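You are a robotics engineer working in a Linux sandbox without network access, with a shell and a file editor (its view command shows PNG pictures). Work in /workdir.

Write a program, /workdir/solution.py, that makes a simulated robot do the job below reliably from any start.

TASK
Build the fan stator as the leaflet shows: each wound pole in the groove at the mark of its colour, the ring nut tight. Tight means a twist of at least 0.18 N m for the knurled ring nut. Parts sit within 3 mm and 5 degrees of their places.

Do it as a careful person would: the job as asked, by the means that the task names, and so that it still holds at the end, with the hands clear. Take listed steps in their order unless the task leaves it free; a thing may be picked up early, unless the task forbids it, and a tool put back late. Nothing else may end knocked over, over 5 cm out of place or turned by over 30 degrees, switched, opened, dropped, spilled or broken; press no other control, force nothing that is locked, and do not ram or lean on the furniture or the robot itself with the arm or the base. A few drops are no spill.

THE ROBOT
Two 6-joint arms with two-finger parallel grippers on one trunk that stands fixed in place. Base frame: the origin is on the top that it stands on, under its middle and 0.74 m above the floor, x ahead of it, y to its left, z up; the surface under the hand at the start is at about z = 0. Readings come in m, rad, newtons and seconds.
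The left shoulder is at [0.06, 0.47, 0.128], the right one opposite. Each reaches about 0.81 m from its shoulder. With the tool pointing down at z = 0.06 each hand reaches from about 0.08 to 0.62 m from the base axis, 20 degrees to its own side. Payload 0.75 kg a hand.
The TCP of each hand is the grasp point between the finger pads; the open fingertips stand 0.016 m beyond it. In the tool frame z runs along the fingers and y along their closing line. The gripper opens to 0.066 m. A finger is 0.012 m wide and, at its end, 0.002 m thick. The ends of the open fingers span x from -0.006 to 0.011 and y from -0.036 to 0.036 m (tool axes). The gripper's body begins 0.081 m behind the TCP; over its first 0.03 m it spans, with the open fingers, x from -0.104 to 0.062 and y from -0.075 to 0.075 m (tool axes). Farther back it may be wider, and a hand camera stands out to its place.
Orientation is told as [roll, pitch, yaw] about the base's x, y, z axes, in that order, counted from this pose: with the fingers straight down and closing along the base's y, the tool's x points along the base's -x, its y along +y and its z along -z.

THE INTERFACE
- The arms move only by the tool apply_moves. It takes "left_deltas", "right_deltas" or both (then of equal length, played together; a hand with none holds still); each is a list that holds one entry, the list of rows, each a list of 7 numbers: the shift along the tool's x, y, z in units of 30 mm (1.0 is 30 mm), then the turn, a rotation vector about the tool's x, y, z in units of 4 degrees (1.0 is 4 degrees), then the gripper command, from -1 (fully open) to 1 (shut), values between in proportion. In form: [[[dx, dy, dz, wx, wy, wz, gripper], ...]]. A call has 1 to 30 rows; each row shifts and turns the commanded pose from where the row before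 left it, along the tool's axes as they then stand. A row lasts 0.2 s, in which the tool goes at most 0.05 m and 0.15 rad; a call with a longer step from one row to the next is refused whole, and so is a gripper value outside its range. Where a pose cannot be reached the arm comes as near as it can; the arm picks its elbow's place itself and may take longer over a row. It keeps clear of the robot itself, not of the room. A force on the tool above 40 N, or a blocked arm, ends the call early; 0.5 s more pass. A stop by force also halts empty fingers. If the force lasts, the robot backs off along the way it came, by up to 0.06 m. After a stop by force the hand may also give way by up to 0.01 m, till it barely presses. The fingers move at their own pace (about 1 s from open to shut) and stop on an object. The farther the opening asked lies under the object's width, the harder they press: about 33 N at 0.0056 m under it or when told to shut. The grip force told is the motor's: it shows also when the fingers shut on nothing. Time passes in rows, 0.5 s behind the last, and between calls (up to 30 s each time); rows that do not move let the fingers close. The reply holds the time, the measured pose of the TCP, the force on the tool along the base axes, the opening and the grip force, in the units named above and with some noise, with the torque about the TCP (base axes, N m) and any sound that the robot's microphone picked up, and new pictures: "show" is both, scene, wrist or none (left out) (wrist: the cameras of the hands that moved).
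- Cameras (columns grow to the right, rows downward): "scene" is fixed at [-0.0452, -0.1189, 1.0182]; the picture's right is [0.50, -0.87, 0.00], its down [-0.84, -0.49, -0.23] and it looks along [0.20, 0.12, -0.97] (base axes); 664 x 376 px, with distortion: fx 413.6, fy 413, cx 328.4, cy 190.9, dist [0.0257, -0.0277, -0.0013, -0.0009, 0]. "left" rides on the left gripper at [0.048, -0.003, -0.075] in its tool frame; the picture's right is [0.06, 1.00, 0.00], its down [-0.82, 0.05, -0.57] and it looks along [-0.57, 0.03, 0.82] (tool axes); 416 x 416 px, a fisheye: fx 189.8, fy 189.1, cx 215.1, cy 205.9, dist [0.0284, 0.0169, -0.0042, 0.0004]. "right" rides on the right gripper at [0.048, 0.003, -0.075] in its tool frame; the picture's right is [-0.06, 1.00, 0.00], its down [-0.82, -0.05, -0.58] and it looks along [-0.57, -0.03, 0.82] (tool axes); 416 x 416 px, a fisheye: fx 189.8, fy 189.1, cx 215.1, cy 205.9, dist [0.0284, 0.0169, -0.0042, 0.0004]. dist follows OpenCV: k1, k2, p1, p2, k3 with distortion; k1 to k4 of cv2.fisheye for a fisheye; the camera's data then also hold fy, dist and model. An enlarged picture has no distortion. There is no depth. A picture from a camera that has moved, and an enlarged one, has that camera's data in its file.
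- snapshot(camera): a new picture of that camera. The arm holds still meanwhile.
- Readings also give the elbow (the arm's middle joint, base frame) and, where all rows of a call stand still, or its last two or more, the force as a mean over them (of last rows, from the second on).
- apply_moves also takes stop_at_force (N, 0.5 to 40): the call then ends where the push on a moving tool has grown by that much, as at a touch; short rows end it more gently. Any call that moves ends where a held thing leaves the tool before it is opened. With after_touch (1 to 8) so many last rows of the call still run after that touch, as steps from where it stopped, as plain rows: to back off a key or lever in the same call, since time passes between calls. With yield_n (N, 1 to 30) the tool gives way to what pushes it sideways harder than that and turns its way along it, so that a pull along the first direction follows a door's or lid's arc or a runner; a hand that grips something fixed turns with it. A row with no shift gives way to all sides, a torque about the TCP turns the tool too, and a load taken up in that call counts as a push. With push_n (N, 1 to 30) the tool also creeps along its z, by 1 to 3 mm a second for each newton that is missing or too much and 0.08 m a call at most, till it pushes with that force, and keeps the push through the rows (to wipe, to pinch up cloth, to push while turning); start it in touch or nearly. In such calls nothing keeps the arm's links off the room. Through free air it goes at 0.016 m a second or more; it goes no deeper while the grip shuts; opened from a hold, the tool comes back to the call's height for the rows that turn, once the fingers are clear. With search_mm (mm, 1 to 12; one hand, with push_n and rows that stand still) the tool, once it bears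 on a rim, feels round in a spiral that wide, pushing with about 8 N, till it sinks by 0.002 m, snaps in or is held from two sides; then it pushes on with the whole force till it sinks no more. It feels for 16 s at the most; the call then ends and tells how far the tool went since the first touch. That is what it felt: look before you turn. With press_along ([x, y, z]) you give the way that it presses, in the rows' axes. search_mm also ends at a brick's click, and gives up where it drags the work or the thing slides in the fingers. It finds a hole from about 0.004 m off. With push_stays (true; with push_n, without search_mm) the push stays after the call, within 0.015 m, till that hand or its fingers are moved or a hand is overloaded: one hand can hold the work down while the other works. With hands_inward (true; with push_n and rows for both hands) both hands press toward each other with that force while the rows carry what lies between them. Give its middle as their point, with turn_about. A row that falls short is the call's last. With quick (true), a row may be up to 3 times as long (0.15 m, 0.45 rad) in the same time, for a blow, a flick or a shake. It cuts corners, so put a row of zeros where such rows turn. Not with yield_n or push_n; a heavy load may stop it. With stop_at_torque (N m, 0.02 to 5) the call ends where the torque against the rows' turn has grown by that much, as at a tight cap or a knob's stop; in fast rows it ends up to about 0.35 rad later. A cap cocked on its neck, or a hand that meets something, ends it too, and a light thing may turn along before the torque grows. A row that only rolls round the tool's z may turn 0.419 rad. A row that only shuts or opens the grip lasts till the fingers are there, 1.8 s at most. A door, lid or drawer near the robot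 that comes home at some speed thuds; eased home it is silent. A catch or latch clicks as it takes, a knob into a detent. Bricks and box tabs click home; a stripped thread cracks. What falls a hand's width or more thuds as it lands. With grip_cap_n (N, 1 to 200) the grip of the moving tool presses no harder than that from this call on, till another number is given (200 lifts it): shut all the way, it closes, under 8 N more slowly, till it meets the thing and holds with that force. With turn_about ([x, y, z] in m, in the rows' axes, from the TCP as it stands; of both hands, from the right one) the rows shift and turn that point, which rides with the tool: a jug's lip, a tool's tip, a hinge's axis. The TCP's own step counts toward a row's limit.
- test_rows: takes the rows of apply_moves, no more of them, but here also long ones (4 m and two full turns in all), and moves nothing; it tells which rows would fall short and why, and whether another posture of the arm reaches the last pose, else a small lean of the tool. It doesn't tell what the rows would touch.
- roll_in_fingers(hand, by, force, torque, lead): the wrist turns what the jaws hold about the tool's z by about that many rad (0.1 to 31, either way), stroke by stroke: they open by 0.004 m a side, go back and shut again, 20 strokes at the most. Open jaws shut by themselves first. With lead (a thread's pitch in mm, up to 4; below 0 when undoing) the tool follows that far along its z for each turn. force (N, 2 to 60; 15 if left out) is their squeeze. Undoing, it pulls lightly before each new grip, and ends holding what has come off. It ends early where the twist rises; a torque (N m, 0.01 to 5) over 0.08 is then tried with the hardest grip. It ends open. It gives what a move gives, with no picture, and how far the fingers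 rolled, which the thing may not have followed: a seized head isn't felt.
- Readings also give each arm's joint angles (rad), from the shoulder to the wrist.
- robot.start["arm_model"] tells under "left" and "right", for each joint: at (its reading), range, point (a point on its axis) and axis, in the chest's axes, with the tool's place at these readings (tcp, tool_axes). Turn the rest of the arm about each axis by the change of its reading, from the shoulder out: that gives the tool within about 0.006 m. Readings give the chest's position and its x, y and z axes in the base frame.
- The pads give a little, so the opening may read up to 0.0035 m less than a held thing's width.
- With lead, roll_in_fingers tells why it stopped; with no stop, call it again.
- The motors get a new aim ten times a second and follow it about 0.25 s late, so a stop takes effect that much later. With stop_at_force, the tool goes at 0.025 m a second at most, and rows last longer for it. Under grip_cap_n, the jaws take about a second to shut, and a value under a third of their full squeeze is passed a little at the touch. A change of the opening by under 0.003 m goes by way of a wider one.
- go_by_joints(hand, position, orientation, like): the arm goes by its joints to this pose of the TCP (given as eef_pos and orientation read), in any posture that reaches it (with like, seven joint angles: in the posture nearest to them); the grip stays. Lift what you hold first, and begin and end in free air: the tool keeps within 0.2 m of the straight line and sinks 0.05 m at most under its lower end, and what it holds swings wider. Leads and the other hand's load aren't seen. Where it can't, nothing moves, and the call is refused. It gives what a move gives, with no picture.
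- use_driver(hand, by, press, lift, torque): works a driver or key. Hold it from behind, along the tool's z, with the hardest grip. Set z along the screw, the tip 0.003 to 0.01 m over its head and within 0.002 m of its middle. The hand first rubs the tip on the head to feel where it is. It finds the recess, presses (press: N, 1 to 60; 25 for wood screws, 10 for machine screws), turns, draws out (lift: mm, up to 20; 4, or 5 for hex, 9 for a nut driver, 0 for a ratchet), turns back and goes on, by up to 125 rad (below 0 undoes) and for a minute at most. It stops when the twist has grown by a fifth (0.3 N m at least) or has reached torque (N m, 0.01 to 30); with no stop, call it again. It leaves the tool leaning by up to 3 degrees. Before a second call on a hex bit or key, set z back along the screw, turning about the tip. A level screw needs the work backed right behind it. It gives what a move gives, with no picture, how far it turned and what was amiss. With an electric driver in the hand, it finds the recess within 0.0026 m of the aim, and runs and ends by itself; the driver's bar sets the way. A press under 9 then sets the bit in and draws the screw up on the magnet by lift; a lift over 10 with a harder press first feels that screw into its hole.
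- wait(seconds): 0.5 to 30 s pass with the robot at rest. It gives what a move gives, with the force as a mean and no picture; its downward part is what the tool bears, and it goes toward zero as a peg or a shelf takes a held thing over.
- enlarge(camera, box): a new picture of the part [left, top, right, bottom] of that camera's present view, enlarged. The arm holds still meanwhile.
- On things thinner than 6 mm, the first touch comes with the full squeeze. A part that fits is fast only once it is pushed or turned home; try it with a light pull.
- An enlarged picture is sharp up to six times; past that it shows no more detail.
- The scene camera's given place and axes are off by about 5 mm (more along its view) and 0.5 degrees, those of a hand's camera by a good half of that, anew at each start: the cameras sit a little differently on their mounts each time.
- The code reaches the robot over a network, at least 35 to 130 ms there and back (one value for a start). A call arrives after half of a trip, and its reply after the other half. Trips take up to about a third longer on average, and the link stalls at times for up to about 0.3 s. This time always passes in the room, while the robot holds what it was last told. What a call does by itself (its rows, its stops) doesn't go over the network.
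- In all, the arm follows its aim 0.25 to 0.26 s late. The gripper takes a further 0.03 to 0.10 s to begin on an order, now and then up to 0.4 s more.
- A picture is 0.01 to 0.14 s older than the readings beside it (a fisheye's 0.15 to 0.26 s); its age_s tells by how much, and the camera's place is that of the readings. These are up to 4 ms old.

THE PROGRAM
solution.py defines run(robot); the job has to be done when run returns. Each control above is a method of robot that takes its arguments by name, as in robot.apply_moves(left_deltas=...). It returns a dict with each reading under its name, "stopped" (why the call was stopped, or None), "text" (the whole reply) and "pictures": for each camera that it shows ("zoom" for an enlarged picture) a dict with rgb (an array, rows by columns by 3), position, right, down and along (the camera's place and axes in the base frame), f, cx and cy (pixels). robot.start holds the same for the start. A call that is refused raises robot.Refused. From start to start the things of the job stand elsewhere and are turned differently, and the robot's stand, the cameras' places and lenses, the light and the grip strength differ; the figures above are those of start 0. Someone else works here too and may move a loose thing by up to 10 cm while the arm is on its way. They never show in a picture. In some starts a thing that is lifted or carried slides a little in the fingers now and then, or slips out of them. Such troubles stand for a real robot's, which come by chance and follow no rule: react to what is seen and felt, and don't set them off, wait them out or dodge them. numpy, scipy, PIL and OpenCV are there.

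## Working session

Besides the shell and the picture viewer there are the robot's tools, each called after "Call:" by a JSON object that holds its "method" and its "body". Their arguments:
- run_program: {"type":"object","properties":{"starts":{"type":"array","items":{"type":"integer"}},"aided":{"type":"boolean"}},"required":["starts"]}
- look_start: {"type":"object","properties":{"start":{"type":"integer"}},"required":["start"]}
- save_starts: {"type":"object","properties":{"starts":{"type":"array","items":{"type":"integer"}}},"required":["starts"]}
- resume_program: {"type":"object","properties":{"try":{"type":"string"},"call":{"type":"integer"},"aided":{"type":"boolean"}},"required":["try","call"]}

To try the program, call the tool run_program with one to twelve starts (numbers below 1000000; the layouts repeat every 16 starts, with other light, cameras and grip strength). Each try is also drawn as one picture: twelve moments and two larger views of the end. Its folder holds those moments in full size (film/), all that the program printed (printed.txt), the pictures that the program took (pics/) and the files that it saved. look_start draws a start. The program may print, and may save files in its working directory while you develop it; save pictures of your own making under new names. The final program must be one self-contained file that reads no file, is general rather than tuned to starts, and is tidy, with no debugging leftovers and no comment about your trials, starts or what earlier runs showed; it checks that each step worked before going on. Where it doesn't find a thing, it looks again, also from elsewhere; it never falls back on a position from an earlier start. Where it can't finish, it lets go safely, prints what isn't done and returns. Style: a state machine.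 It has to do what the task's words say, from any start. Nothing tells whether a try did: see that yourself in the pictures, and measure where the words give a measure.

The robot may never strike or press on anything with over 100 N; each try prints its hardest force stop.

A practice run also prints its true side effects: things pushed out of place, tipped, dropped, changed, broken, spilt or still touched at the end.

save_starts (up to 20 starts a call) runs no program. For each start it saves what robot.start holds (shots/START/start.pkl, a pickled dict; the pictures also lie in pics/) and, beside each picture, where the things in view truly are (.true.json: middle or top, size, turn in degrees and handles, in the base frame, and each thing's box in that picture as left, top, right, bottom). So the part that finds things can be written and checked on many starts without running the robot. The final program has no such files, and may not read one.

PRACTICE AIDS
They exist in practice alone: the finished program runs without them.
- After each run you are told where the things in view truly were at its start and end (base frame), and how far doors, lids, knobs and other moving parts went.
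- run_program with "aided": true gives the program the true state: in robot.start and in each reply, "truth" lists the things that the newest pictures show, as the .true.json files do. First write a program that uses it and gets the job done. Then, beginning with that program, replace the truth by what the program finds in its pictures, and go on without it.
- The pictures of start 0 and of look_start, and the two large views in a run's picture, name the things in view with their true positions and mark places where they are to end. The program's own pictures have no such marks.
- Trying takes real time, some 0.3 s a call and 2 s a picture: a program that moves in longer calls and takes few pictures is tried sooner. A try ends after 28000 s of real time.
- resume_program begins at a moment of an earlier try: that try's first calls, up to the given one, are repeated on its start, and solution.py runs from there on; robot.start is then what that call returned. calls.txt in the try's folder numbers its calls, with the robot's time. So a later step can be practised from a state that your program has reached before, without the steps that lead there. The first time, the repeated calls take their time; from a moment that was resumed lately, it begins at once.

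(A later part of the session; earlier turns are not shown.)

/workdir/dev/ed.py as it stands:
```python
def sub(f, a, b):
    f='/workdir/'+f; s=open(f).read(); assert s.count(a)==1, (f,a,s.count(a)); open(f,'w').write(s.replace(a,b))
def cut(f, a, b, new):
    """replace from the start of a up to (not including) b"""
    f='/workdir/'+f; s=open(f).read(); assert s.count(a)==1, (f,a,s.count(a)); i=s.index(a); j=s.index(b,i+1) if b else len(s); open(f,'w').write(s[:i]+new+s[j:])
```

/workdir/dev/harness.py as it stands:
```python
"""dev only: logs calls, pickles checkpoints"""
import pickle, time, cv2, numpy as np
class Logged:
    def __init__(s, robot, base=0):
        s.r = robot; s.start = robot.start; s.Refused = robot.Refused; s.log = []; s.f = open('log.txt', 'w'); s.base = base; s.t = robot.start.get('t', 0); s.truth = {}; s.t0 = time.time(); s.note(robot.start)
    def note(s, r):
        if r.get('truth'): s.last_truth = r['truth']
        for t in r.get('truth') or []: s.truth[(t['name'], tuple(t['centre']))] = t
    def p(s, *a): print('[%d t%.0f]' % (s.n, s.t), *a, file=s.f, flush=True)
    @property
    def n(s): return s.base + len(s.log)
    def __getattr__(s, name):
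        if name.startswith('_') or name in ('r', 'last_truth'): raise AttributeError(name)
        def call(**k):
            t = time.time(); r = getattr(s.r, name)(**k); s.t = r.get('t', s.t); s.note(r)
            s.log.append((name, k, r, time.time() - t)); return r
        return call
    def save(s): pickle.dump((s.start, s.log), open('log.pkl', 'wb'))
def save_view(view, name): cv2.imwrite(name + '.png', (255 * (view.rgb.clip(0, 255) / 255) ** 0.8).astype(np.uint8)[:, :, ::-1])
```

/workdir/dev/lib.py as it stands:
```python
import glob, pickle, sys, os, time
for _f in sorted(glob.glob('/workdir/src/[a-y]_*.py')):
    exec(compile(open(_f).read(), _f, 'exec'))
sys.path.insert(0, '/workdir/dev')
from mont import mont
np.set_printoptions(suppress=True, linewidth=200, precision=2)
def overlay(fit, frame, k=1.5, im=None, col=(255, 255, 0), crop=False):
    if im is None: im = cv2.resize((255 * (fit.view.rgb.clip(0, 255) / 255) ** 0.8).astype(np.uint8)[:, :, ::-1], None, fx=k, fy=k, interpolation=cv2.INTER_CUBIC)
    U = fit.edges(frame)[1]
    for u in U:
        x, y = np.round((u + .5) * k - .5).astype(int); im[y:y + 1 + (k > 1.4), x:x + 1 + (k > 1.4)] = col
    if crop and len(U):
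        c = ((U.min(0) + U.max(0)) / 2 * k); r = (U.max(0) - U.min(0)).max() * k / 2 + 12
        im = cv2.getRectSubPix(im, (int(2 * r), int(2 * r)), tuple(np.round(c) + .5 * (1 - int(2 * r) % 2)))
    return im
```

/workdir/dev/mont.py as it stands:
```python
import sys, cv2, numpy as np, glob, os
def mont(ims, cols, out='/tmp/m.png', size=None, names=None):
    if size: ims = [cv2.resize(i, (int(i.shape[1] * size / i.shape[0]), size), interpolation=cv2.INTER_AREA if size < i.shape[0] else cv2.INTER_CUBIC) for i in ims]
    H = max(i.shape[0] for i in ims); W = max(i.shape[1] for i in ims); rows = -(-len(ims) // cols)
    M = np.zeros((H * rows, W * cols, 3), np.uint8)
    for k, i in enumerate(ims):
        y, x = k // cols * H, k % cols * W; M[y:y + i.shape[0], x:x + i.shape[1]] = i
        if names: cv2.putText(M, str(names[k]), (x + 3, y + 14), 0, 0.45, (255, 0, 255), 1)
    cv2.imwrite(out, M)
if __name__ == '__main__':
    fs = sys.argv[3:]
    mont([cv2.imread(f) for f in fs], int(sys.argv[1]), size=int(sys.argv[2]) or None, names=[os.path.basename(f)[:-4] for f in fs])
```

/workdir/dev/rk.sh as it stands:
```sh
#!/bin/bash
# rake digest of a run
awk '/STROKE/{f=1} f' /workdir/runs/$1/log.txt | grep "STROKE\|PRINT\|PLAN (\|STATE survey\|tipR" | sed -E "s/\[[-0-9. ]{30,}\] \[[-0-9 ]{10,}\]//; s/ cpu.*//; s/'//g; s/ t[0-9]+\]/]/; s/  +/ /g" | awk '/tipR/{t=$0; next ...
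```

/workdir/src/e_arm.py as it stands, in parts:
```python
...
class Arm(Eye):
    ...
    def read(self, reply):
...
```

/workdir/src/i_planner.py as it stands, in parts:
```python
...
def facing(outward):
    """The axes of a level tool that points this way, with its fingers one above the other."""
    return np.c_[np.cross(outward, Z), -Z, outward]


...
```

```bash
cd /workdir; dev/rk.sh 067_start62 200 | head -40; cat dev/drive.py | head -150
```

```text
[272] STROKE yellow pole slope 33 tip R 0.808 z 0.035 top R 0.777..0.794 z 0.045 [1.536 1.075 0.616 0.007 0.456 -1.580]
[272] PLAN (3.6, right, connection ring, [245 -232 13], up, [-0.0 0.0 1.0], z, [0.7 -0.3 -0.7], y, [0 1 0], [2 -1 7], op 66, (stand, [247 -212 35], [-0.9 0.3 -0.0]))
[293] STROKE yellow pole slope 33 tip R 0.808 z 0.035 top R 0.777..0.794 z 0.045 [1.536 1.075 0.616 0.007 0.456 -1.580]
[293] PLAN (0.5, right, connection ring, [246 -213 34], up, [-0.9 0.4 -0.0], z, [1.0 -0.3 0.0], y, [0 0 1], [-20 5 5], op 24, seat)
[302] STROKE yellow pole slope 33 tip R 0.808 z 0.035 top R 0.777..0.794 z 0.045 [1.537 1.080 0.606 0.006 0.460 -1.578]
[303] tipR 806.4 z 76.4 [([0.373, 0.318, 0.023], 0)]
[305] STROKE yellow pole slope 33 tip R 0.807 z 0.035 top R 0.776..0.792 z 0.045 [1.535 1.068 0.629 0.008 0.449 -1.581]
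[308] tipR 750.4 z 91.2 [([0.373, 0.318, 0.023], 0)]
[313] STROKE blue pole slope 16 tip R 0.849 z 0.046 top R 0.841..0.855 z 0.045 [1.179 1.217 0.531 0.067 0.102 -1.639]
[314] tipR 845.8 z 83.0 [([0.373, 0.318, 0.023], 0)]
[316] STROKE blue pole slope 16 tip R 0.849 z 0.047 top R 0.841..0.854 z 0.047 [1.179 1.218 0.524 0.063 0.108 -1.635]
[321] tipR 793.5 z 89.4 [([0.374, 0.32, 0.023], 0)]
[324] STROKE blue pole slope 18 tip R 0.848 z 0.049 top R 0.843..0.857 z 0.046 [1.180 1.205 0.524 0.043 0.148 -1.616]
[325] tipR 845.0 z 86.0 [([0.374, 0.32, 0.023], 0)]
[327] STROKE blue pole slope 16 tip R 0.849 z 0.047 top R 0.843..0.856 z 0.046 [1.179 1.208 0.546 0.066 0.097 -1.638]
[332] tipR 791.4 z 88.8 [([0.374, 0.322, 0.023], 0)]
[335] STROKE blue pole slope 16 tip R 0.848 z 0.049 top R 0.845..0.860 z 0.047 [1.181 1.204 0.546 0.063 0.100 -1.635]
[336] tipR 844.1 z 85.7 [([0.374, 0.322, 0.023], 0)]
[338] STROKE blue pole slope 16 tip R 0.848 z 0.048 top R 0.845..0.859 z 0.046 [1.180 1.206 0.546 0.062 0.098 -1.635]
[343] tipR 792.8 z 91.0 [([0.374, 0.322, 0.023], 0)]
[346] STROKE blue pole slope 16 tip R 0.847 z 0.049 top R 0.846..0.860 z 0.046 [1.181 1.203 0.549 0.063 0.098 -1.636]
[347] tipR 844.4 z 88.3 [([0.374, 0.322, 0.023], 0)]
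[349] STROKE blue pole slope 16 tip R 0.849 z 0.049 top R 0.845..0.859 z 0.046 [1.180 1.217 0.523 0.055 0.110 -1.627]
[354] tipR 795.2 z 92.5 [([0.374, 0.323, 0.023], 0)]
[357] STROKE blue pole slope 16 tip R 0.849 z 0.050 top R 0.847..0.861 z 0.047 [1.181 1.214 0.525 0.057 0.111 -1.629]
[358] tipR 846.6 z 83.3 [([0.374, 0.323, 0.023], 0)]
[360] STROKE none blue pole
[363] STROKE blue pole slope 16 tip R 0.847 z 0.049 top R 0.846..0.860 z 0.046 [1.181 1.204 0.548 0.062 0.098 -1.634]
[364] tipR 843.9 z 67.9 [([0.374, 0.323, 0.023], 0)]
[366] STROKE blue pole slope 16 tip R 0.847 z 0.049 top R 0.846..0.860 z 0.046 [1.181 1.204 0.549 0.063 0.098 -1.635]
[371] tipR 792.4 z 91.4 [([0.374, 0.323, 0.023], 0)]
[374] STROKE blue pole slope 16 tip R 0.847 z 0.050 top R 0.847..0.861 z 0.046 [1.181 1.204 0.548 0.061 0.099 -1.633]
[375] tipR 843.9 z 85.5 [([0.374, 0.323, 0.023], 0)]
[377] STROKE blue pole slope 16 tip R 0.847 z 0.049 top R 0.846..0.860 z 0.046 [1.181 1.205 0.546 0.061 0.099 -1.633]
[382] tipR 792.5 z 91.3 [([0.374, 0.323, 0.023], 0)]
[385] STROKE blue pole slope 16 tip R 0.847 z 0.050 top R 0.847..0.861 z 0.046 [1.181 1.205 0.544 0.061 0.101 -1.633]
[386] tipR 844.7 z 83.2 [([0.374, 0.323, 0.023], 0)]
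[388] STROKE blue pole slope 16 tip R 0.849 z 0.049 top R 0.846..0.861 z 0.046 [1.181 1.217 0.523 0.055 0.110 -1.627]
[393] tipR 792.3 z 89.7 [([0.374, 0.323, 0.023], 0)]
[396] STROKE blue pole slope 16 tip R 0.847 z 0.049 top R 0.847..0.861 z 0.045 [1.181 1.206 0.545 0.062 0.099 -1.634]
"""dev only: runs the Job with logging and checkpoints"""
import lib, traceback, builtins, functools
from lib import *
from harness import *
R = None
class V(str):
    __repr__ = str.__str__
def r1(v, k=1e3, n=1): return V('[' + ' '.join('%.*f' % (n, x) for x in np.ravel(v) * k) + ']')
def wrap(cls, name, after):
    f = getattr(cls, name)
    @functools.wraps(f)
    def g(*a, **k):
        t = time.process_time(); out = f(*a, **k)
        try: after(out, time.process_time() - t, *a, **k)
        except Exception: R.p('logerr', traceback.format_exc())
        return out
    setattr(cls, name, g)
FRESH = dict(inspections=0, nut_heights=[], nut_twists=[])
LAST = {}; DATA = False; LIMIT = 1300
def near_truth(p, kind):
    key = {RED: 'red w', YELLOW: 'yellow w', BLUE: 'blue w', COPPER: 'conn', BRASS: 'nut'}[kind]
    T = [t for t in getattr(R, 'last_truth', []) if key in t['name']]
    if not T: return ''
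    t = min(T, key=lambda t: norm(p - t['centre'])); return 'true-err %s tilt %s' % (r1(p - t['centre'], 1e3, 0), t['tilt'])
def pack(v): return {k: (x.astype(np.float16) if k == 'rgb' else x) for k, x in vars(v).items() if k not in ('chroma', 'light', 'tint', 'picture')}
def pic(name, im): cv2.imwrite('z%03d_%s.jpg' % (R.n, name), im, [1, 90])
def hooks():
    wrap(Fit, 'refine', lambda o, t, s, *a, **k: (LAST.update(fit=s, frame=o), LAST.setdefault('qs', []).append(s.quality)))
    wrap(Eye, 'close_up', lambda o, t, *a, **k: LAST.update(view=o))
    wrap(PoleFinder, 'find', lambda o, t, *a, **k: LAST.update(score=o[1], found=o[0]))
    fr = lib.find_round
    def find_round(*a, **k):
        o = fr(*a, **k); LAST.update(score=o[1], found=o[0]); return o
    lib.find_round = find_round
    def ex(o, t, s, eye, kind, point, known=None):
        v = LAST['view']
        if v is None: return R.p('  examine no view', NAMES[kind], r1(point, 1e3, 0))
        f = LAST['found']; c = point if f is None else apply(f, SHAPES[kind].centre)
        R.p('  examine', eye.name, NAMES[kind], 'OK' if o is not None else 'no', '%.2f' % LAST['score'], r1(c, 1e3, 0), '' if f is None else ('up', r1(f[2, :3], 1, 2), 'low', r1(apply(f, SHAPES[kind].corners)[:, 2].min())), near_truth(c, kind), 'cpu %.1f' % t)
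        if DATA: pickle.dump((pack(v), kind, point, R.last_truth, eye.screens() and (eye.opening, eye.screens()[0][1]), s.bench.hub), open('ex%03d.pkl' % R.n, 'wb'))
        if f is not None: pic('ex', overlay(Fit(v, SHAPES[kind], kind), inverse(v.frame) @ f, 1))
    wrap(Lookout, 'examine', ex)
    def tr(o, t, s, eye, part):
        F = LAST['fit']; R.p('  track', NAMES[part.kind], o, '%.2f' % F.quality, r1(part.middle), 'up', r1(part.frame[2, :3], 1, 2), near_truth(part.middle, part.kind)); pic('tr', overlay(F, LAST['frame'], 1))
    wrap(Lookout, 'track', tr)
    def ho(o, t, s, eye, part, seat):
        F = LAST['fit']; R.p('  height', NAMES[part.kind], o and round(o * 1e3, 1), '%.2f' % F.quality, near_truth(part.middle, part.kind)); pic('ho', overlay(F, LAST['frame'], 1))
        if DATA and LAST['view']: pickle.dump(dict(view=pack(LAST['view']), kind=part.kind, seat=seat, tool=inverse(eye.camera) @ eye.tool, opening=eye.opening, hub=s.bench.hub, others=[(p.kind, p.frame) for p in s.bench.parts if p is not part], truth=getattr(R, 'last_truth', None), state=LAST['state']), open('ho%04d.pkl' % R.n, 'wb'))
    wrap(Lookout, 'height_over', ho)
    tl = Lookout.track_load
    def track_load(s, arm, doubt, guided=None):
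        part = arm.load; before = part.hold.copy(); LAST['qs'] = []; t = time.process_time(); o = tl(s, arm, doubt, guided); F = LAST['fit']; h = inverse(part.hold); t = time.process_time() - t
        R.p('  load', NAMES[part.kind], o, r1(LAST['qs'], 1, 2), r1(part.middle), 'up', r1(part.frame[2, :3], 1, 2), near_truth(part.middle, part.kind), 'hold', r1(h[:3, 3]), r1(h[:3, 2], 1, 2), 'cpu %.1f' % t if t > 1 else '')
        pic('ld', overlay(F, inverse(arm.camera) @ part.frame, 1))
        if DATA: pickle.dump(dict(view=pack(F.view), kind=part.kind, before=before, after=part.hold, tool=inverse(arm.camera) @ arm.tool, opening=arm.opening, hub=s.bench.hub, others=[(p.kind, p.frame) for p in s.bench.parts if p is not part], truth=getattr(R, 'last_truth', None), state=LAST['state'], doubt=doubt), open('ld%04d.pkl' % R.n, 'wb'))
        return o
    Lookout.track_load = track_load
    def th(o, t, s, eye, slack=0):
        F = LAST['fit']; R.p('  track hub', o, '%.2f' % F.quality, r1(s.bench.hub[:3, 3])); pic('hub', overlay(F, LAST['frame'], 1, col=(255, 0, 255)))
    wrap(Lookout, 'track_hub', th); wrap(Lookout, 'search_hub', lambda o, t, s, eye: R.p('  SEARCH hub', eye.name, o, r1(s.bench.hub[:3, 3]), 'cpu %.1f' % t))
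    wrap(Lookout, 'seatings', lambda o, t, s, eye, parts: R.p('  SEATINGS', [(NAMES[p.kind][:3], r1(h), r1(a, 1 / DEG)) for p, (h, a) in o.items()], 'true', [t['yaw'] for t in getattr(R, 'last_truth', []) if 'wound' in t['name']]))
    wrap(Lookout, 'sight_hub', lambda o, t, s, eye: R.p('  sight hub', eye.name, o is not None and r1((eye.camera @ o)[:3, 3]), '%.2f' % LAST['fit'].quality if 'fit' in LAST else ''))
    wrap(Arm, 'find_fingertips', lambda o, t, s: R.p('  tips', s.name, o, r1(s.tips), '%.2f' % LAST['fit'].quality))
    def nm(o, t, s, parts):
        R.p('  PLAN', o and ('%.1f' % o.cost, o.arm.name, o.part.name, r1(o.part.middle, 1e3, 0), 'up', r1(o.part.frame[2, :3], 1, 1), 'z', r1(o.grasp.frame[:3, 2], 1, 1), 'y', r1(o.grasp.frame[:3, 1], 1, 0), r1(o.grasp.frame[:3, 3], 1e3, 0), 'op %.0f' % (o.grasp.opening * 1e3), 'seat' if o.stand is None else ('stand', r1(apply(o.stand, o.part.shape.centre), 1e3, 0), r1(o.stand[2, :3], 1, 1))), 'cpu %.1f' % t)
    wrap(Planner, 'next_move', nm); wrap(Planner, 'clearing_move', nm); wrap(Planner, 'raking_move', nm)
    def st(o, t, s, arm, part, hold):
        if o is None: return R.p('  STROKE none', part.name, 'cpu %.1f' % t)
        q = o[1]; o = arm.forward(o); tip = apply(o[1] @ hold, RING.corners); k = np.argmin(tip[:, 2]); c = apply(part.frame, part.shape.corners); top = c[c[:, 2] > c[:, 2].max() - .003]; Rt = norm((top - arm.shoulder)[:, :2])
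        R.p('  STROKE', part.name, 'slope %.0f' % (np.arcsin(-o[1][2, 2]) / DEG), 'tip R %.3f z %.3f' % (norm((tip[k] - arm.shoulder)[:2]), tip[k, 2]), 'top R %.3f..%.3f z %.3f' % (Rt.min(), Rt.max(), top[:, 2].max()), r1(q, 1, 3))
    wrap(Planner, 'stroke', st)
    wrap(Job, 'misfit', lambda o, t, s, part, seat: R.p('  MISFIT %.1f %.1f %.1f' % (o[0] * 1e3, o[1] * 1e3, o[2] / DEG), r1(apply(inverse(s.bench.hub @ seat) @ part.frame, DOVETAIL * (part.shape is POLE))[:2] - DOVETAIL[:2] * (part.shape is POLE)), r1(turn_vector((inverse(s.bench.hub @ seat) @ part.frame)[:3, :3]), 1 / DEG)))
    wrap(Arm, 'close_in', lambda o, t, s, goal: R.p('  close_in err', r1((inverse(goal) @ s.tool)[:3, 3]), r1(turn_vector((inverse(goal) @ s.tool)[:3, :3]), 1 / DEG)))
    wrap(Bench, 'outline_flats', lambda o, t, s: R.p('  fixtures', [(r1(f[:2, 3], 1e3, 0), round(np.arctan2(f[1, 0], f[0, 0]) / DEG)) for f in [s.leaflet, s.hub @ s.plate] + s.boards], 'cpu %.1f' % t))
    wrap(Bench, 'route', lambda o, t, s, arm, goal, margin=0: (o is None or len(o) > 1 or t > .5) and R.p('  route', arm.name, o and len(o), 'cpu %.1f' % t))
    def fo(o, t, s, path, stride=.045, free=True):
        R.motion.append(('follow', s.name, s.joints, s.reading - s.command, s.joints - np.array(path)[-1], s.bias.copy(), stride, free))
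    wrap(Arm, 'follow', fo)
    def la(o, t, s, goal, tolerance=0):
        e = s.tool[:3, 3] - goal[:3, 3]
        if norm(e) > .002: R.p('  land err', r1(e), 'bias', r1(s.bias, 1e3, 0))
    wrap(Arm, 'land', la)
    def pl(o, t, s, rows, **k):
        txt = R.log[-1][2]['text']; x = [l for l in txt.split('\n') if not l.startswith(('t:', 'left_', 'right_', 'chest', 'left joints', 'right joints'))]
        if x or k or LAST['state'] == 'tighten': R.p('  play', s.name, {a: b for a, b in k.items() if a != 'press_along'}, x, 'tool', r1(s.tool[:3, 3]), 'op', s.opening, 'T', s.torque[2], 'G', R.log[-1][2][s.name + '_grip_force'])
    wrap(Arm, 'play', pl)
    def se(o, t, s, commands):
        if s.load and s.load.shape is RING and s.joints[1] > 0.9:
            tip = apply(s.load.frame, RING.corners); k = np.argmin(tip[:, 2]); R.p('    tipR %.1f z %.1f' % (norm((tip[k] - s.shoulder)[:2]) * 1e3, tip[k, 2] * 1e3), r1(s.reading, 1, 3), r1(s.reading - s.command, 1e3, 0), [(t['centre'], t['tilt']) for t in getattr(R, 'last_truth', []) if 'wound' in t['name'] and t['centre'][1] > .25 and t['centre'][0] > .2])
    wrap(Arm, 'send', se)
def dump(job, state, name):
    eyes = job.bench.arms + [job.scene]; poles = job.lookout.poles
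    for e in eyes + [job]: e.robot = None
    job.lookout.poles = None
    pickle.dump((R.n, job, state and state.__name__), open(name, 'wb'))
    for e in eyes + [job]: e.robot = R
    job.lookout.poles = poles
def refresh(job):
    job.planner.pinches = Planner(job.bench, job.arms).pinches; job.tries = min(job.tries, 3)
    for a in job.bench.arms: a.limits[0, 2], a.limits[0, 4], a.limits[1, 1] = 0.45, 0.2, 1.10173
def run(robot, resume=None, stop=None):
    global R
    R = Logged(robot); R.motion = []; hooks(); lib.print = lambda *a: (R.p('PRINT', *a), builtins.print(*a))
    try:
        if resume:
            R.base, job, name = pickle.load(open(resume, 'rb')); job.lookout.poles = PoleFinder(); job.planner.grasps = all_grasps(); refresh(job); state = getattr(job, name) if name else job.choose
            for e in job.bench.arms + [job.scene, job]: e.robot = R
            for k, v in FRESH.items(): vars(job).setdefault(k, v)
        else:
            job = Job(R); state = job.find_hub
        while state:
            LAST['state'] = state.__name__; R.p('STATE', state.__name__, 'real %.0f' % (time.time() - R.t0))
            if state.__name__ in ('choose', 'screw', 'rake'): dump(job, state, 'ck%04d.pkl' % R.n)
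            if stop and stop(job, state): break
            state = job.step(state) if hasattr(job, 'step') else state()
            if R.n - R.base > LIMIT: R.p('LIMIT'); break
        dump(job, state, 'end.pkl'); R.p('END real %.0f' % (time.time() - R.t0))
    except Exception:
        R.p(traceback.format_exc()); raise
    finally:
        pickle.dump(R.motion, open('motion.pkl', 'wb'))
```

```bash
cd /workdir; grep -n "def facing" -A5 src/*.py | head -20; python - <<'E'
import sys; sys.path.insert(0,'dev')
from ed import *
P='src/i_planner.py'
s=open(P).read().replace('facing(','pointing('); open(P,'w').write(s)
E
sed -n '500,602p' runs/067_start77/log.txt | grep -i "ring\|STATE" | sed -E 's/  +/ /g' | cut -c1-210
```

```text
src/c_camera.py:84:def facing(direction):
src/c_camera.py-85-    """A camera's axes when it is swung to look along this direction."""
src/c_camera.py-86-    return swing(Z, unit(direction))
src/c_camera.py-87-
src/c_camera.py-88-
src/c_camera.py-89-class Eye:
--
src/i_planner.py:62:def facing(outward):
src/i_planner.py-63-    """The axes of a level tool that points this way, with its fingers one above the other."""
src/i_planner.py-64-    return np.c_[np.cross(outward, Z), -Z, outward]
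src/i_planner.py-65-
src/i_planner.py-66-
src/i_planner.py-67-def snatches(part, shoulder):
[513 t820] STATE put_aside real 943
[514 t820] load connection ring False [0.00 0.00 0.00 0.00 0.00] [244.4 243.1 102.5] up [-0.69 0.07 -0.72] true-err [-4 2 -2] tilt 136 hold [-21.6 2.4 5.4] [0.99 -0.09 0.10] 
[514 t820] STATE set_down real 944
[517 t830] load connection ring False [0.00 0.00 0.00 0.00 0.00] [245.2 121.5 90.4] up [-0.94 0.34 0.00] true-err [-3 3 -1] tilt 89 hold [-21.6 2.4 5.4] [0.99 -0.09 0.10] 
[525 t840] examine right connection ring no 0.05 [234 140 26] ('up', [-0.64 0.16 -0.76], 'low', [4.3]) true-err [-13 -3 -9] tilt 90 cpu 1.0
[526 t840] track connection ring False 0.00 [247.7 122.8 34.9] up [-0.93 0.36 0.02] true-err [1 -20 -0] tilt 90
[528 t840] examine right connection ring no 0.00 [249 138 9] ('up', [-0.70 0.70 0.09], 'low', [-18.3]) true-err [2 -5 -26] tilt 90 cpu 1.1
[528 t840] STATE choose real 967
[528 t840] STATE survey real 968
[538 t860] examine right ring nut no 0.00 [577 -640 11] ('up', [-0.00 -0.00 1.00], 'low', [4.0]) true-err [222 -244 -1] tilt 27 cpu 0.3
[541 t865] examine right connection ring no 0.18 [262 156 1] ('up', [-0.71 -0.70 0.03], 'low', [-26.4]) true-err [15 13 -34] tilt 90 cpu 1.0
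[544 t868] examine right connection ring no 0.46 [249 170 8] ('up', [-0.99 -0.00 0.10], 'low', [-19.5]) true-err [2 27 -27] tilt 90 cpu 1.3
[548 t874] examine right ring nut no 0.07 [576 -637 7] ('up', [0.99 -0.01 0.12], 'low', [-7.0]) true-err [221 -241 -5] tilt 27 cpu 1.1
[554 t884] STATE choose real 1012
[554 t884] STATE survey real 1013
[559 t898] examine right connection ring no 0.27 [257 148 11] ('up', [0.65 0.60 -0.46], 'low', [-15.2]) true-err [10 5 -24] tilt 90 cpu 1.2
[560 t898] examine right connection ring no 0.13 [30 9 13] ('up', [0.00 -0.00 -1.00], 'low', [7.8]) true-err [-217 -134 -22] tilt 90 cpu 1.0
[563 t904] examine right connection ring no 0.16 [33 -3 6] ('up', [0.71 -0.69 0.13], 'low', [-21.5]) true-err [-214 -146 -29] tilt 90 cpu 1.2
[569 t914] examine right connection ring no 0.16 [264 172 7] ('up', [-0.71 -0.71 0.05], 'low', [-20.1]) true-err [17 29 -28] tilt 90 cpu 1.1
[575 t922] examine right ring nut no 0.08 [573 -634 9] ('up', [-1.00 -0.00 0.10], 'low', [-5.4]) true-err [218 -238 -3] tilt 27 cpu 1.1
[581 t937] examine no view connection ring [31 -6 9]
[582 t937] examine right connection ring no 0.00 [247 -17 14] ('up', [-0.00 0.00 1.00], 'low', [8.6]) true-err [-0 -160 -21] tilt 90 cpu 0.4
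[583 t937] examine right connection ring no 0.00 [243 -14 47] ('up', [-0.00 0.00 1.00], 'low', [42.1]) true-err [-4 -157 12] tilt 90 cpu 0.6
[584 t937] examine right connection ring no 0.06 [227 170 0] ('up', [0.00 0.39 -0.92], 'low', [-14.9]) true-err [-20 27 -35] tilt 90 cpu 0.8
[584 t937] STATE choose real 1071
[584 t937] STATE survey real 1072
[590 t953] examine no view connection ring [26 -22 9]
[597 t961] examine right connection ring no 0.22 [13 8 8] ('up', [-0.64 0.18 -0.74], 'low', [-14.1]) true-err [-234 -135 -27] tilt 90 cpu 0.9
[598 t961] examine right connection ring no 0.18 [261 171 11] ('up', [-0.71 -0.70 0.12], 'low', [-16.7]) true-err [14 28 -24] tilt 90 cpu 0.8
[602 t968] examine right ring nut no 0.08 [572 -632 7] ('up', [-1.00 0.00 0.07], 'low', [-6.7]) true-err [217 -236 -5] tilt 27 cpu 1.0
[607 t979] examine right connection ring no 0.00 [292 57 10] ('up', [-0.00 0.00 1.00], 'low', [4.9]) true-err [45 -86 -25] tilt 90 cpu 1.1
[609 t983] STATE choose real 1115
[609 t983] STATE survey real 1116
[614 t994] examine right connection ring no 0.10 [233 153 17] ('up', [0.40 -0.24 -0.89], 'low', [-0.3]) true-err [-14 10 -18] tilt 90 cpu 1.1
[615 t994] examine right connection ring no 0.17 [34 12 12] ('up', [-0.34 -0.27 -0.90], 'low', [-3.6]) true-err [-213 -131 -23] tilt 90 cpu 1.1
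[616 t994] examine right connection ring no 0.00 [203 -96 9] ('up', [0.00 -0.00 1.00], 'low', [4.0]) true-err [-44 -239 -26] tilt 90 cpu 0.2
[624 t1011] examine right connection ring no 0.30 [11 -33 8] ('up', [-0.74 -0.67 0.09], 'low', [-19.2]) true-err [-236 -176 -27] tilt 90 cpu 1.2
[625 t1011] examine right connection ring OK 0.33 [258 171 12] ('up', [-0.24 0.92 -0.32], 'low', [-14.9]) true-err [11 28 -23] tilt 90 cpu 1.2
[625 t1011] STATE choose real 1150
[625 t1011] PLAN ('1.2', 'right', 'connection ring', [258 171 12], 'up', [-0.2 0.9 -0.3], 'z', [-0.3 -1.0 0.0], 'y', [0 0 1], [5 20 5], 'op 24', 'seat') cpu 0.1
[625 t1011] STATE approach real 1150
[627 t1020] examine right connection ring no 0.63 [253 158 8] ('up', [0.34 0.74 -0.58], 'low', [-17.0]) true-err [6 15 -27] tilt 90 cpu 1.3
[628 t1020] track connection ring False 0.00 [258.0 171.4 12.2] up [-0.24 0.92 -0.32] true-err [11 28 -23] tilt 90
[629 t1020] examine no view connection ring [143 110 9]
[630 t1020] examine right connection ring OK 0.64 [251 157 12] ('up', [0.42 0.71 -0.56], 'low', [-13.4]) true-err [4 14 -23] tilt 90 cpu 1.0
[630 t1020] STATE choose real 1163
[630 t1020] PLAN ('1.4', 'right', 'connection ring', [251 157 12], 'up', [0.4 0.7 -0.6], 'z', [-0.9 -0.5 0.0], 'y', [0 0 1], [18 10 5], 'op 24', 'seat') cpu 0.1
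[630 t1020] STATE approach real 1164
[632 t1025] examine right connection ring OK 0.85 [245 145 33] ('up', [0.70 -0.71 0.01], 'low', [5.7]) true-err [-2 2 -2] tilt 90 cpu 0.8
[633 t1025] STATE choose real 1169
[633 t1025] PLAN ('0.8', 'right', 'connection ring', [245 145 33], 'up', [-1.0 -0.0 0.0], 'z', [0.9 0.5 -0.0], 'y', [0 0 1], [-18 -11 5], 'op 24', 'seat') cpu 0.7
[633 t1025] STATE approach real 1170
[635 t1033] examine right connection ring OK 1.00 [245 146 34] ('up', [1.00 0.00 -0.00], 'low', [6.7]) true-err [-2 3 -1] tilt 90 cpu 1.0
[636 t1033] STATE choose real 1177
[636 t1033] STATE survey real 1179
```

```bash
cd /workdir/runs/067_start77; ls z* | awk -F_ '{n=substr($1,2)+0; if(n>=436&&n<=636)printf "%s ",$0}'; cd /workdir; python dev/mont.py 4 416 runs/067_start77/z{504_ld,514_ld,517_ld,525_ex,528_ex,541_ex,544_ex,559_ex,569_ex,627_ex,630_ex,632_ex}.jpg; sed -n 100,236p src/c_camera.py
```

```text
z438_ld.jpg z440_ex.jpg z441_tr.jpg z447_ex.jpg z448_tr.jpg z450_ex.jpg z451_ld.jpg z453_ex.jpg z454_tr.jpg z461_ex.jpg z463_ld.jpg z465_ex.jpg z466_tr.jpg z470_ex.jpg z472_ld.jpg z474_ex.jpg z475_tr.jpg z482_ex.jpg z484_ld.jpg z486_ex.jpg z487_tr.jpg z492_ex.jpg z494_ld.jpg z496_ex.jpg z497_tr.jpg z502_ex.jpg z504_ld.jpg z506_ex.jpg z507_tr.jpg z511_ex.jpg z513_ld.jpg z514_ld.jpg z517_ld.jpg z525_ex.jpg z526_tr.jpg z528_ex.jpg z537_ex.jpg z538_ex.jpg z541_ex.jpg z544_ex.jpg z547_ex.jpg z548_ex.jpg z559_ex.jpg z560_ex.jpg z563_ex.jpg z566_ex.jpg z569_ex.jpg z574_ex.jpg z575_ex.jpg z582_ex.jpg z583_ex.jpg z584_ex.jpg z597_ex.jpg z598_ex.jpg z601_ex.jpg z602_ex.jpg z607_ex.jpg z614_ex.jpg z615_ex.jpg z616_ex.jpg z621_ex.jpg z624_ex.jpg z625_ex.jpg z627_ex.jpg z628_tr.jpg z630_ex.jpg z632_ex.jpg z635_ex.jpg     def camera(self):
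        return self.place

    def balance(self, picture):
        rgb = np.asarray(picture["rgb"], float).reshape(-1, 3)
        red, green, blue = rgb.T
        bench = rgb[(green > 1.12 * red) & (green > 1.02 * blue) & (green > 40) & (green < 230)]
        if len(bench) > self.bench_pixels:
            self.gains, self.bench_pixels = TABLE_TINT / np.median(bench / bench[:, 1:2], axis=0), len(bench)

    def screens(self):
        """Shapes, with their poses in the camera's frame, that always stand in this camera's way."""
        return []

    def snapshot(self):
        picture = self.robot.snapshot(camera=self.name)["pictures"][self.name]
        self.balance(picture)
        return View(picture, self.gains, self.camera)

    def close_up(self, point, radius):
        """An enlarged picture of the ball round the point, or None where the camera can't see it."""
        middle = apply(inverse(self.camera), point)
        if middle[2] < 0.55 * norm(middle) or not self.lens.inside(self.lens.pixels(middle)):
            return None
        rim = self.lens.pixels(middle + radius * np.array([X, Y, -X, -Y]) @ facing(middle).T)
        half = int(np.clip(np.ptp(rim, axis=0).max() / 2, 35, 145))
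        # A large box that reaches to a fisheye's rim comes out coarse.
        leeway = np.maximum(1.35 * self.lens.focus - 1.7 * half, 0)
        centre = np.clip((rim.min(0) + rim.max(0)) / 2, self.lens.middle - leeway, self.lens.middle + leeway)
        left, top = np.clip(centre, half, self.lens.size - half).astype(int) - half
        box = [int(left), int(top), int(left + 2 * half), int(top + 2 * half)]
        return View(self.robot.enlarge(camera=self.name, box=box)["pictures"]["zoom"], self.gains, self.camera)


class Fit:
    """Lays a shape's edges over those of an enlarged picture; poses are in the camera's frame."""

    def __init__(self, view, shape, colour=RED, screens=()):
        self.view, self.shape, self.screens = view, shape, screens
        self.tints = np.array([COLOUR[colour if m == PLASTIC else m] for m in range(len(COLOUR) + 1)], np.float32)

    def edges(self, frame):
        """Visible edge points with their pixels, normals, expected change of tint and weights."""
        view, shape = self.view, self.shape
        wanted = view.inside(view.pixels(apply(frame, shape.points)), 3)
        points, across, lengths, behind, ahead = shape.outline(inverse(frame)[:3, 3], wanted)
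        placed = apply(frame, points)
        free = np.ones(len(points), bool)
        for screen, place in self.screens:
            for side in (-0.5 * MM, 0.5 * MM):
                rays = unit(apply(frame, points + side * across)) @ place[:3, :3]
                free &= screen.cast(inverse(place)[:3, 3], rays)[0] > norm(placed) + 0.5 * MM
        pixels = view.pixels(placed)
        along = np.cross(unit(placed), across @ frame[:3, :3].T)
        normals = unit(view.pixels(placed + 1e-4 * along) - pixels)[:, ::-1] * (1, -1)
        normals *= np.sign(((view.pixels(apply(frame, points + 1e-4 * across)) - pixels) * normals).sum(1))[:, None]
        return points[free], pixels[free], normals[free], (self.tints[ahead] - self.tints[behind])[free], lengths[free]

    def cover(self, frame, material, share):
        """The mean of a share over where this material of the shape should show; 0 if little of it is in sight."""
        middle = apply(frame, self.shape.centre)
        rays = unit(middle + raster(24, self.shape.radius / 12).reshape(-1, 3) @ facing(middle).T)
        distance, solid = self.shape.cast(inverse(frame)[:3, 3], rays @ frame[:3, :3])
        drawn = self.shape.material_of(solid) == material
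        shown = drawn & self.view.inside(self.view.pixels(rays))
        for screen, place in self.screens:
            shown &= screen.cast(inverse(place)[:3, 3], rays @ place[:3, :3])[0] > distance
        return sample(share, self.view.pixels(rays[shown])[None]).mean() if shown.sum() > 0.35 * drawn.sum() else 0.0

    def response(self, pixels, normals, change, offsets, width):
        """How well the picture shows each edge at each offset along its normal, about 1 for a clear one."""
        steps = np.arange(offsets[0] - width, offsets[-1] + width + 0.01, 0.5)
        line = pixels[:, None] + normals[:, None] * steps[:, None]
        aside = normals[:, None, ::-1] * (1.2, -1.2)
        count = round(2 * width)

        def contrast(image):
            total = np.cumsum(sum(sample(image, line + k * aside) for k in (-1, 0, 1)) / 3, axis=1)
            total = np.concatenate([0 * total[:, :1], total], axis=1)
            ahead = total[:, 2 * count + 1:] - total[:, count + 1:-count]
            return (ahead - total[:, count:-count - 1] + total[:, :-2 * count - 1]) / count

        size = norm(change)
        tinted = (contrast(self.view.tint) * unit(change)[:, None]).sum(2) / np.maximum(size, 0.05)[:, None]
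        plain = norm(contrast(self.view.light)) / 0.5
        return np.where(size[:, None] > 0.12, np.maximum(tinted, 0), plain)

    def scan(self, frame, moves, width):
        """For each shift of the pose, how much of its edges the picture shows, blurred to this width in pixels."""
        edges = self.edges(frame)
        if len(edges[0]) < 20:
            return np.zeros(len(moves))
        every = max(1, len(edges[0]) // 350)
        points, _, normals, change, lengths = (column[::every] for column in edges)
        at, half = self.view.pixels(apply(frame, points)[:, None] + moves), normals[:, None] * width
        size = norm(change)[:, None]
        tinted = ((sample(self.view.tint, at + half) - sample(self.view.tint, at - half)) * change[:, None]).sum(2)
        plain = norm(sample(self.view.light, at + half) - sample(self.view.light, at - half)) / 0.5
        return every * lengths @ (np.where(size > 0.12, tinted / np.maximum(size, 0.05) ** 2, plain).clip(0, 0.8) - 0.1)

    def slide(self, frame, reach):
        """The pose moved across the picture, by at most reach, to where most edges agree."""
        span = reach * self.view.focus[0] / apply(frame, self.shape.centre)[2]
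        count = int(min(span / 1.5, 15)) + 1
        moves = raster(2 * count + 1, reach / count).reshape(-1, 3)
        score = self.scan(frame, moves, max(1.5, span / count))
        return shift(moves[np.argmax(score - 0.05 * (score.max() + 1) * (norm(moves) / reach) ** 2)]) @ frame

    def refine(self, frame, reaches=(6, 4, 2.5, 2, 1.5), slack=(0.01, 0.2), pivot=None):
        """Robust least squares on the edges; slack says how far (m, rad) the first guess may be off at the pivot."""
        first, centre = frame, self.shape.centre if pivot is None else pivot
        prior = np.repeat(1 / np.array(slack), 3) * 3
        self.quality = self.evidence = 0.0
        for reach in reaches:
            points, pixels, normals, change, lengths = self.edges(frame)
            if len(points) < 20:
                return frame
            offsets = np.arange(-2 * reach - 1, 2 * reach + 1.01) / 2
            response = self.response(pixels, normals, change, offsets, min(round(reach + 0.9) / 2, 3))
            best = 1 + np.argmax((np.sqrt(response) * np.exp(-0.25 * (offsets / reach) ** 2))[:, 1:-1], axis=1)
            before, peak, after = (response[np.arange(len(best)), best + k] for k in (-1, 0, 1))
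            found = offsets[best] + np.clip(0.25 * (before - after) / np.minimum(before - 2 * peak + after, -1e-6), -0.5, 0.5)
            strength = np.clip((peak - 0.06) / 0.3, 0, 1) * (peak >= np.maximum(before, after))
            targets = pixels + normals * found[:, None]
            for _ in range(4):
                placed = apply(frame, points)
                miss = ((targets - self.view.pixels(placed)) * normals).sum(1)
                pull = np.c_[normals, -(normals * placed[:, :2]).sum(1) / placed[:, 2]] * self.view.focus[0] / placed[:, 2:]
                jacobian = np.c_[pull, np.cross(placed - apply(frame, centre), pull)]
                weight = lengths * strength / (1 + (miss / (0.3 * reach)) ** 2)
                weighted = jacobian.T * weight
                step = np.linalg.solve(weighted @ jacobian + np.diag(prior ** 2),
                                       weighted @ miss + prior ** 2 * difference(first, frame, centre))
                frame = nudged(frame, step, centre)
            self.quality = np.average(strength * (np.abs(miss) < 0.67 * reach), weights=lengths)
            self.evidence = (self.quality - 0.1) * lengths.sum()
        return frame
```

View /tmp/m.png

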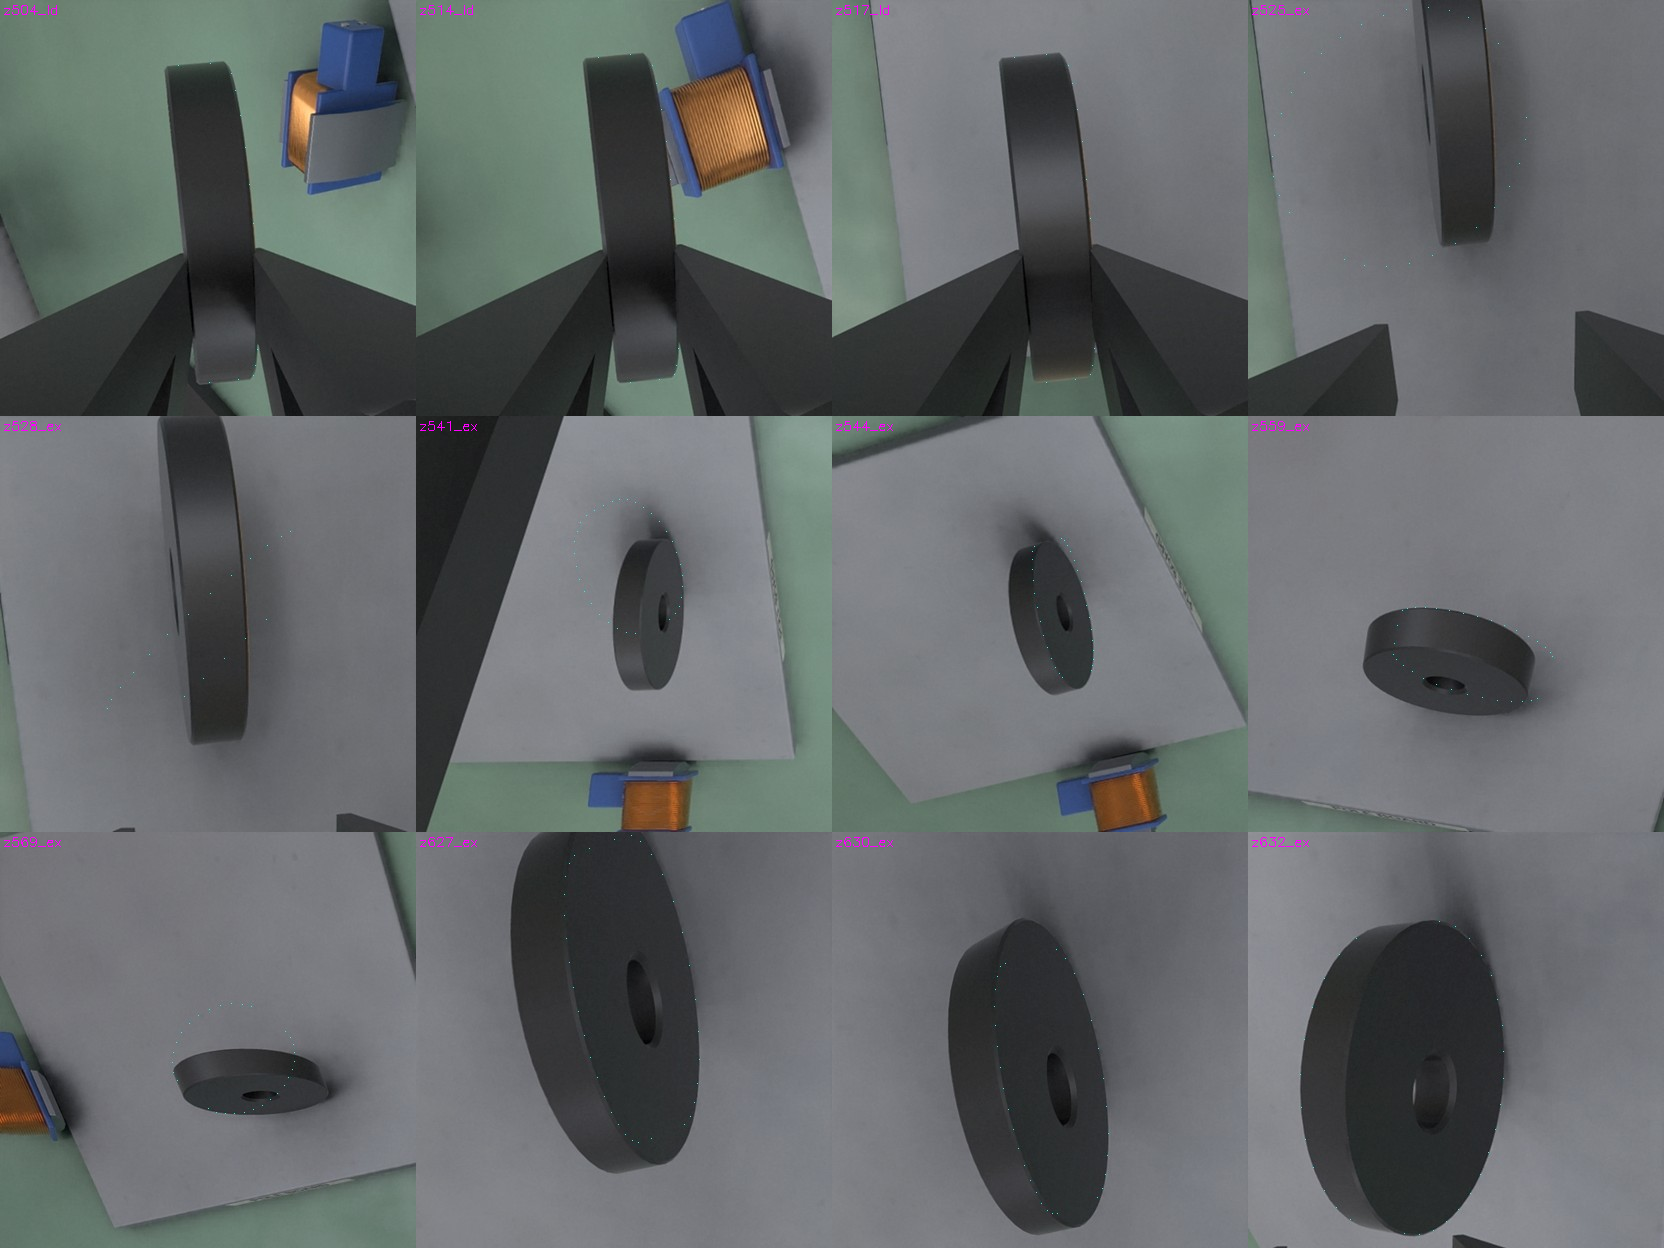

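```bash
cd /workdir; cat dev/t_round.py; sed -n 6,33p src/b_shapes.py; sed -n 125,130p src/d_finders.py; ls runs/*/ex*.pkl 2>/dev/null | wc -l; ls runs/*/ex*.pkl | cut -d/ -f2 | cut -c1-3 | uniq -c | tr '\n' ' '
```

```text
from lib import *
from plot import plot
ims=[]; P={True:[],False:[]}
for r in sorted(glob.glob('/workdir/runs/016*')):
    for t,v in pickle.load(open(r+'/V.pkl','rb')):
        v.tint=np.dstack([v.chroma,0.2*v.light[...,0]]); ring='conn' in t['name']; S=RING if ring else NUT; t0=time.time()
        f,s=find_round(v,S,np.array(t['centre'])); print(r[-7:],t['name'][:4],t['tilt'],'%.2f'%s,np.round((apply(f,S.centre)-t['centre'])*1e3,1),np.round(np.degrees(f[:2,2]),1),'%.2f'%(time.time()-t0))
        ims.append(overlay(Fit(v,S),inverse(v.frame)@f,.8,crop=True))
        rs=np.arange(4,30 if ring else 17,.05); G=np.array([[heading(a)*q*MM+Z*(.01 if ring else .013) for q in rs] for a in np.arange(0,6.28,.05)])
        P[ring].append((rs,sample(v.rgb,v.project(apply(f,G)))[...,0].mean(0)))
mont(ims,8,size=210); a=cv2.imread('/tmp/m.png'); cv2.imwrite('/tmp/m.png',np.vstack([a,np.hstack([plot(P[k],'',a.shape[1]//2,300,line=True) for k in (True,False)])]))
class Shape:
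    """A union of convex solids, each given by its corners in mm and its material."""

    def __init__(self, solids, spacing=0.8):
        planes, owners, edges = [], [], []
        for index, (corners, _) in enumerate(solids):
            hull = ConvexHull(np.asarray(corners, float))
            faces = np.unique(hull.equations.round(5), axis=0)
            planes.append(faces)
            owners += [index] * len(faces)
            for i, j in ((i, j) for i, near in enumerate(hull.neighbors) for j in near if i < j):
                first, second = hull.equations[[i, j], :3]
                if first @ second < 0.99999:
                    a, b = hull.points[np.intersect1d(hull.simplices[i], hull.simplices[j])]
                    count = max(1, round(norm(b - a) / spacing))
                    edges += [np.r_[(a + (b - a) * (k + 0.5) / count) * MM, unit(b - a), first, second, index]
                              for k in range(count)]
        planes, edges = np.vstack(planes), np.array(edges)
        self.normals, self.offsets = planes[:, :3].astype(np.float32), planes[:, 3] * MM
        self.first_plane = np.searchsorted(owners, np.arange(len(solids)))
        self.materials = np.array([material for _, material in solids])
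        self.solids = [np.asarray(corners, float) * MM for corners, _ in solids]
        self.corners = np.vstack(self.solids)
        self.centre = (self.corners.min(0) + self.corners.max(0)) / 2
        self.radius = norm(self.corners - self.centre).max()
        self.points, self.tangents, self.left, self.right = np.split(edges[:, :12], 4, axis=1)
        self.owners = edges[:, 12].astype(int)

        frame = frame @ turned_over(NUT)
    return frame, score


MARK_PLACES = np.array([heading(PITCH * k) * MARK_RADIUS + Z * DISC_TOP for k in range(GROOVES)])

0ls: cannot access 'runs/*/ex*.pkl': No such file or directory
```

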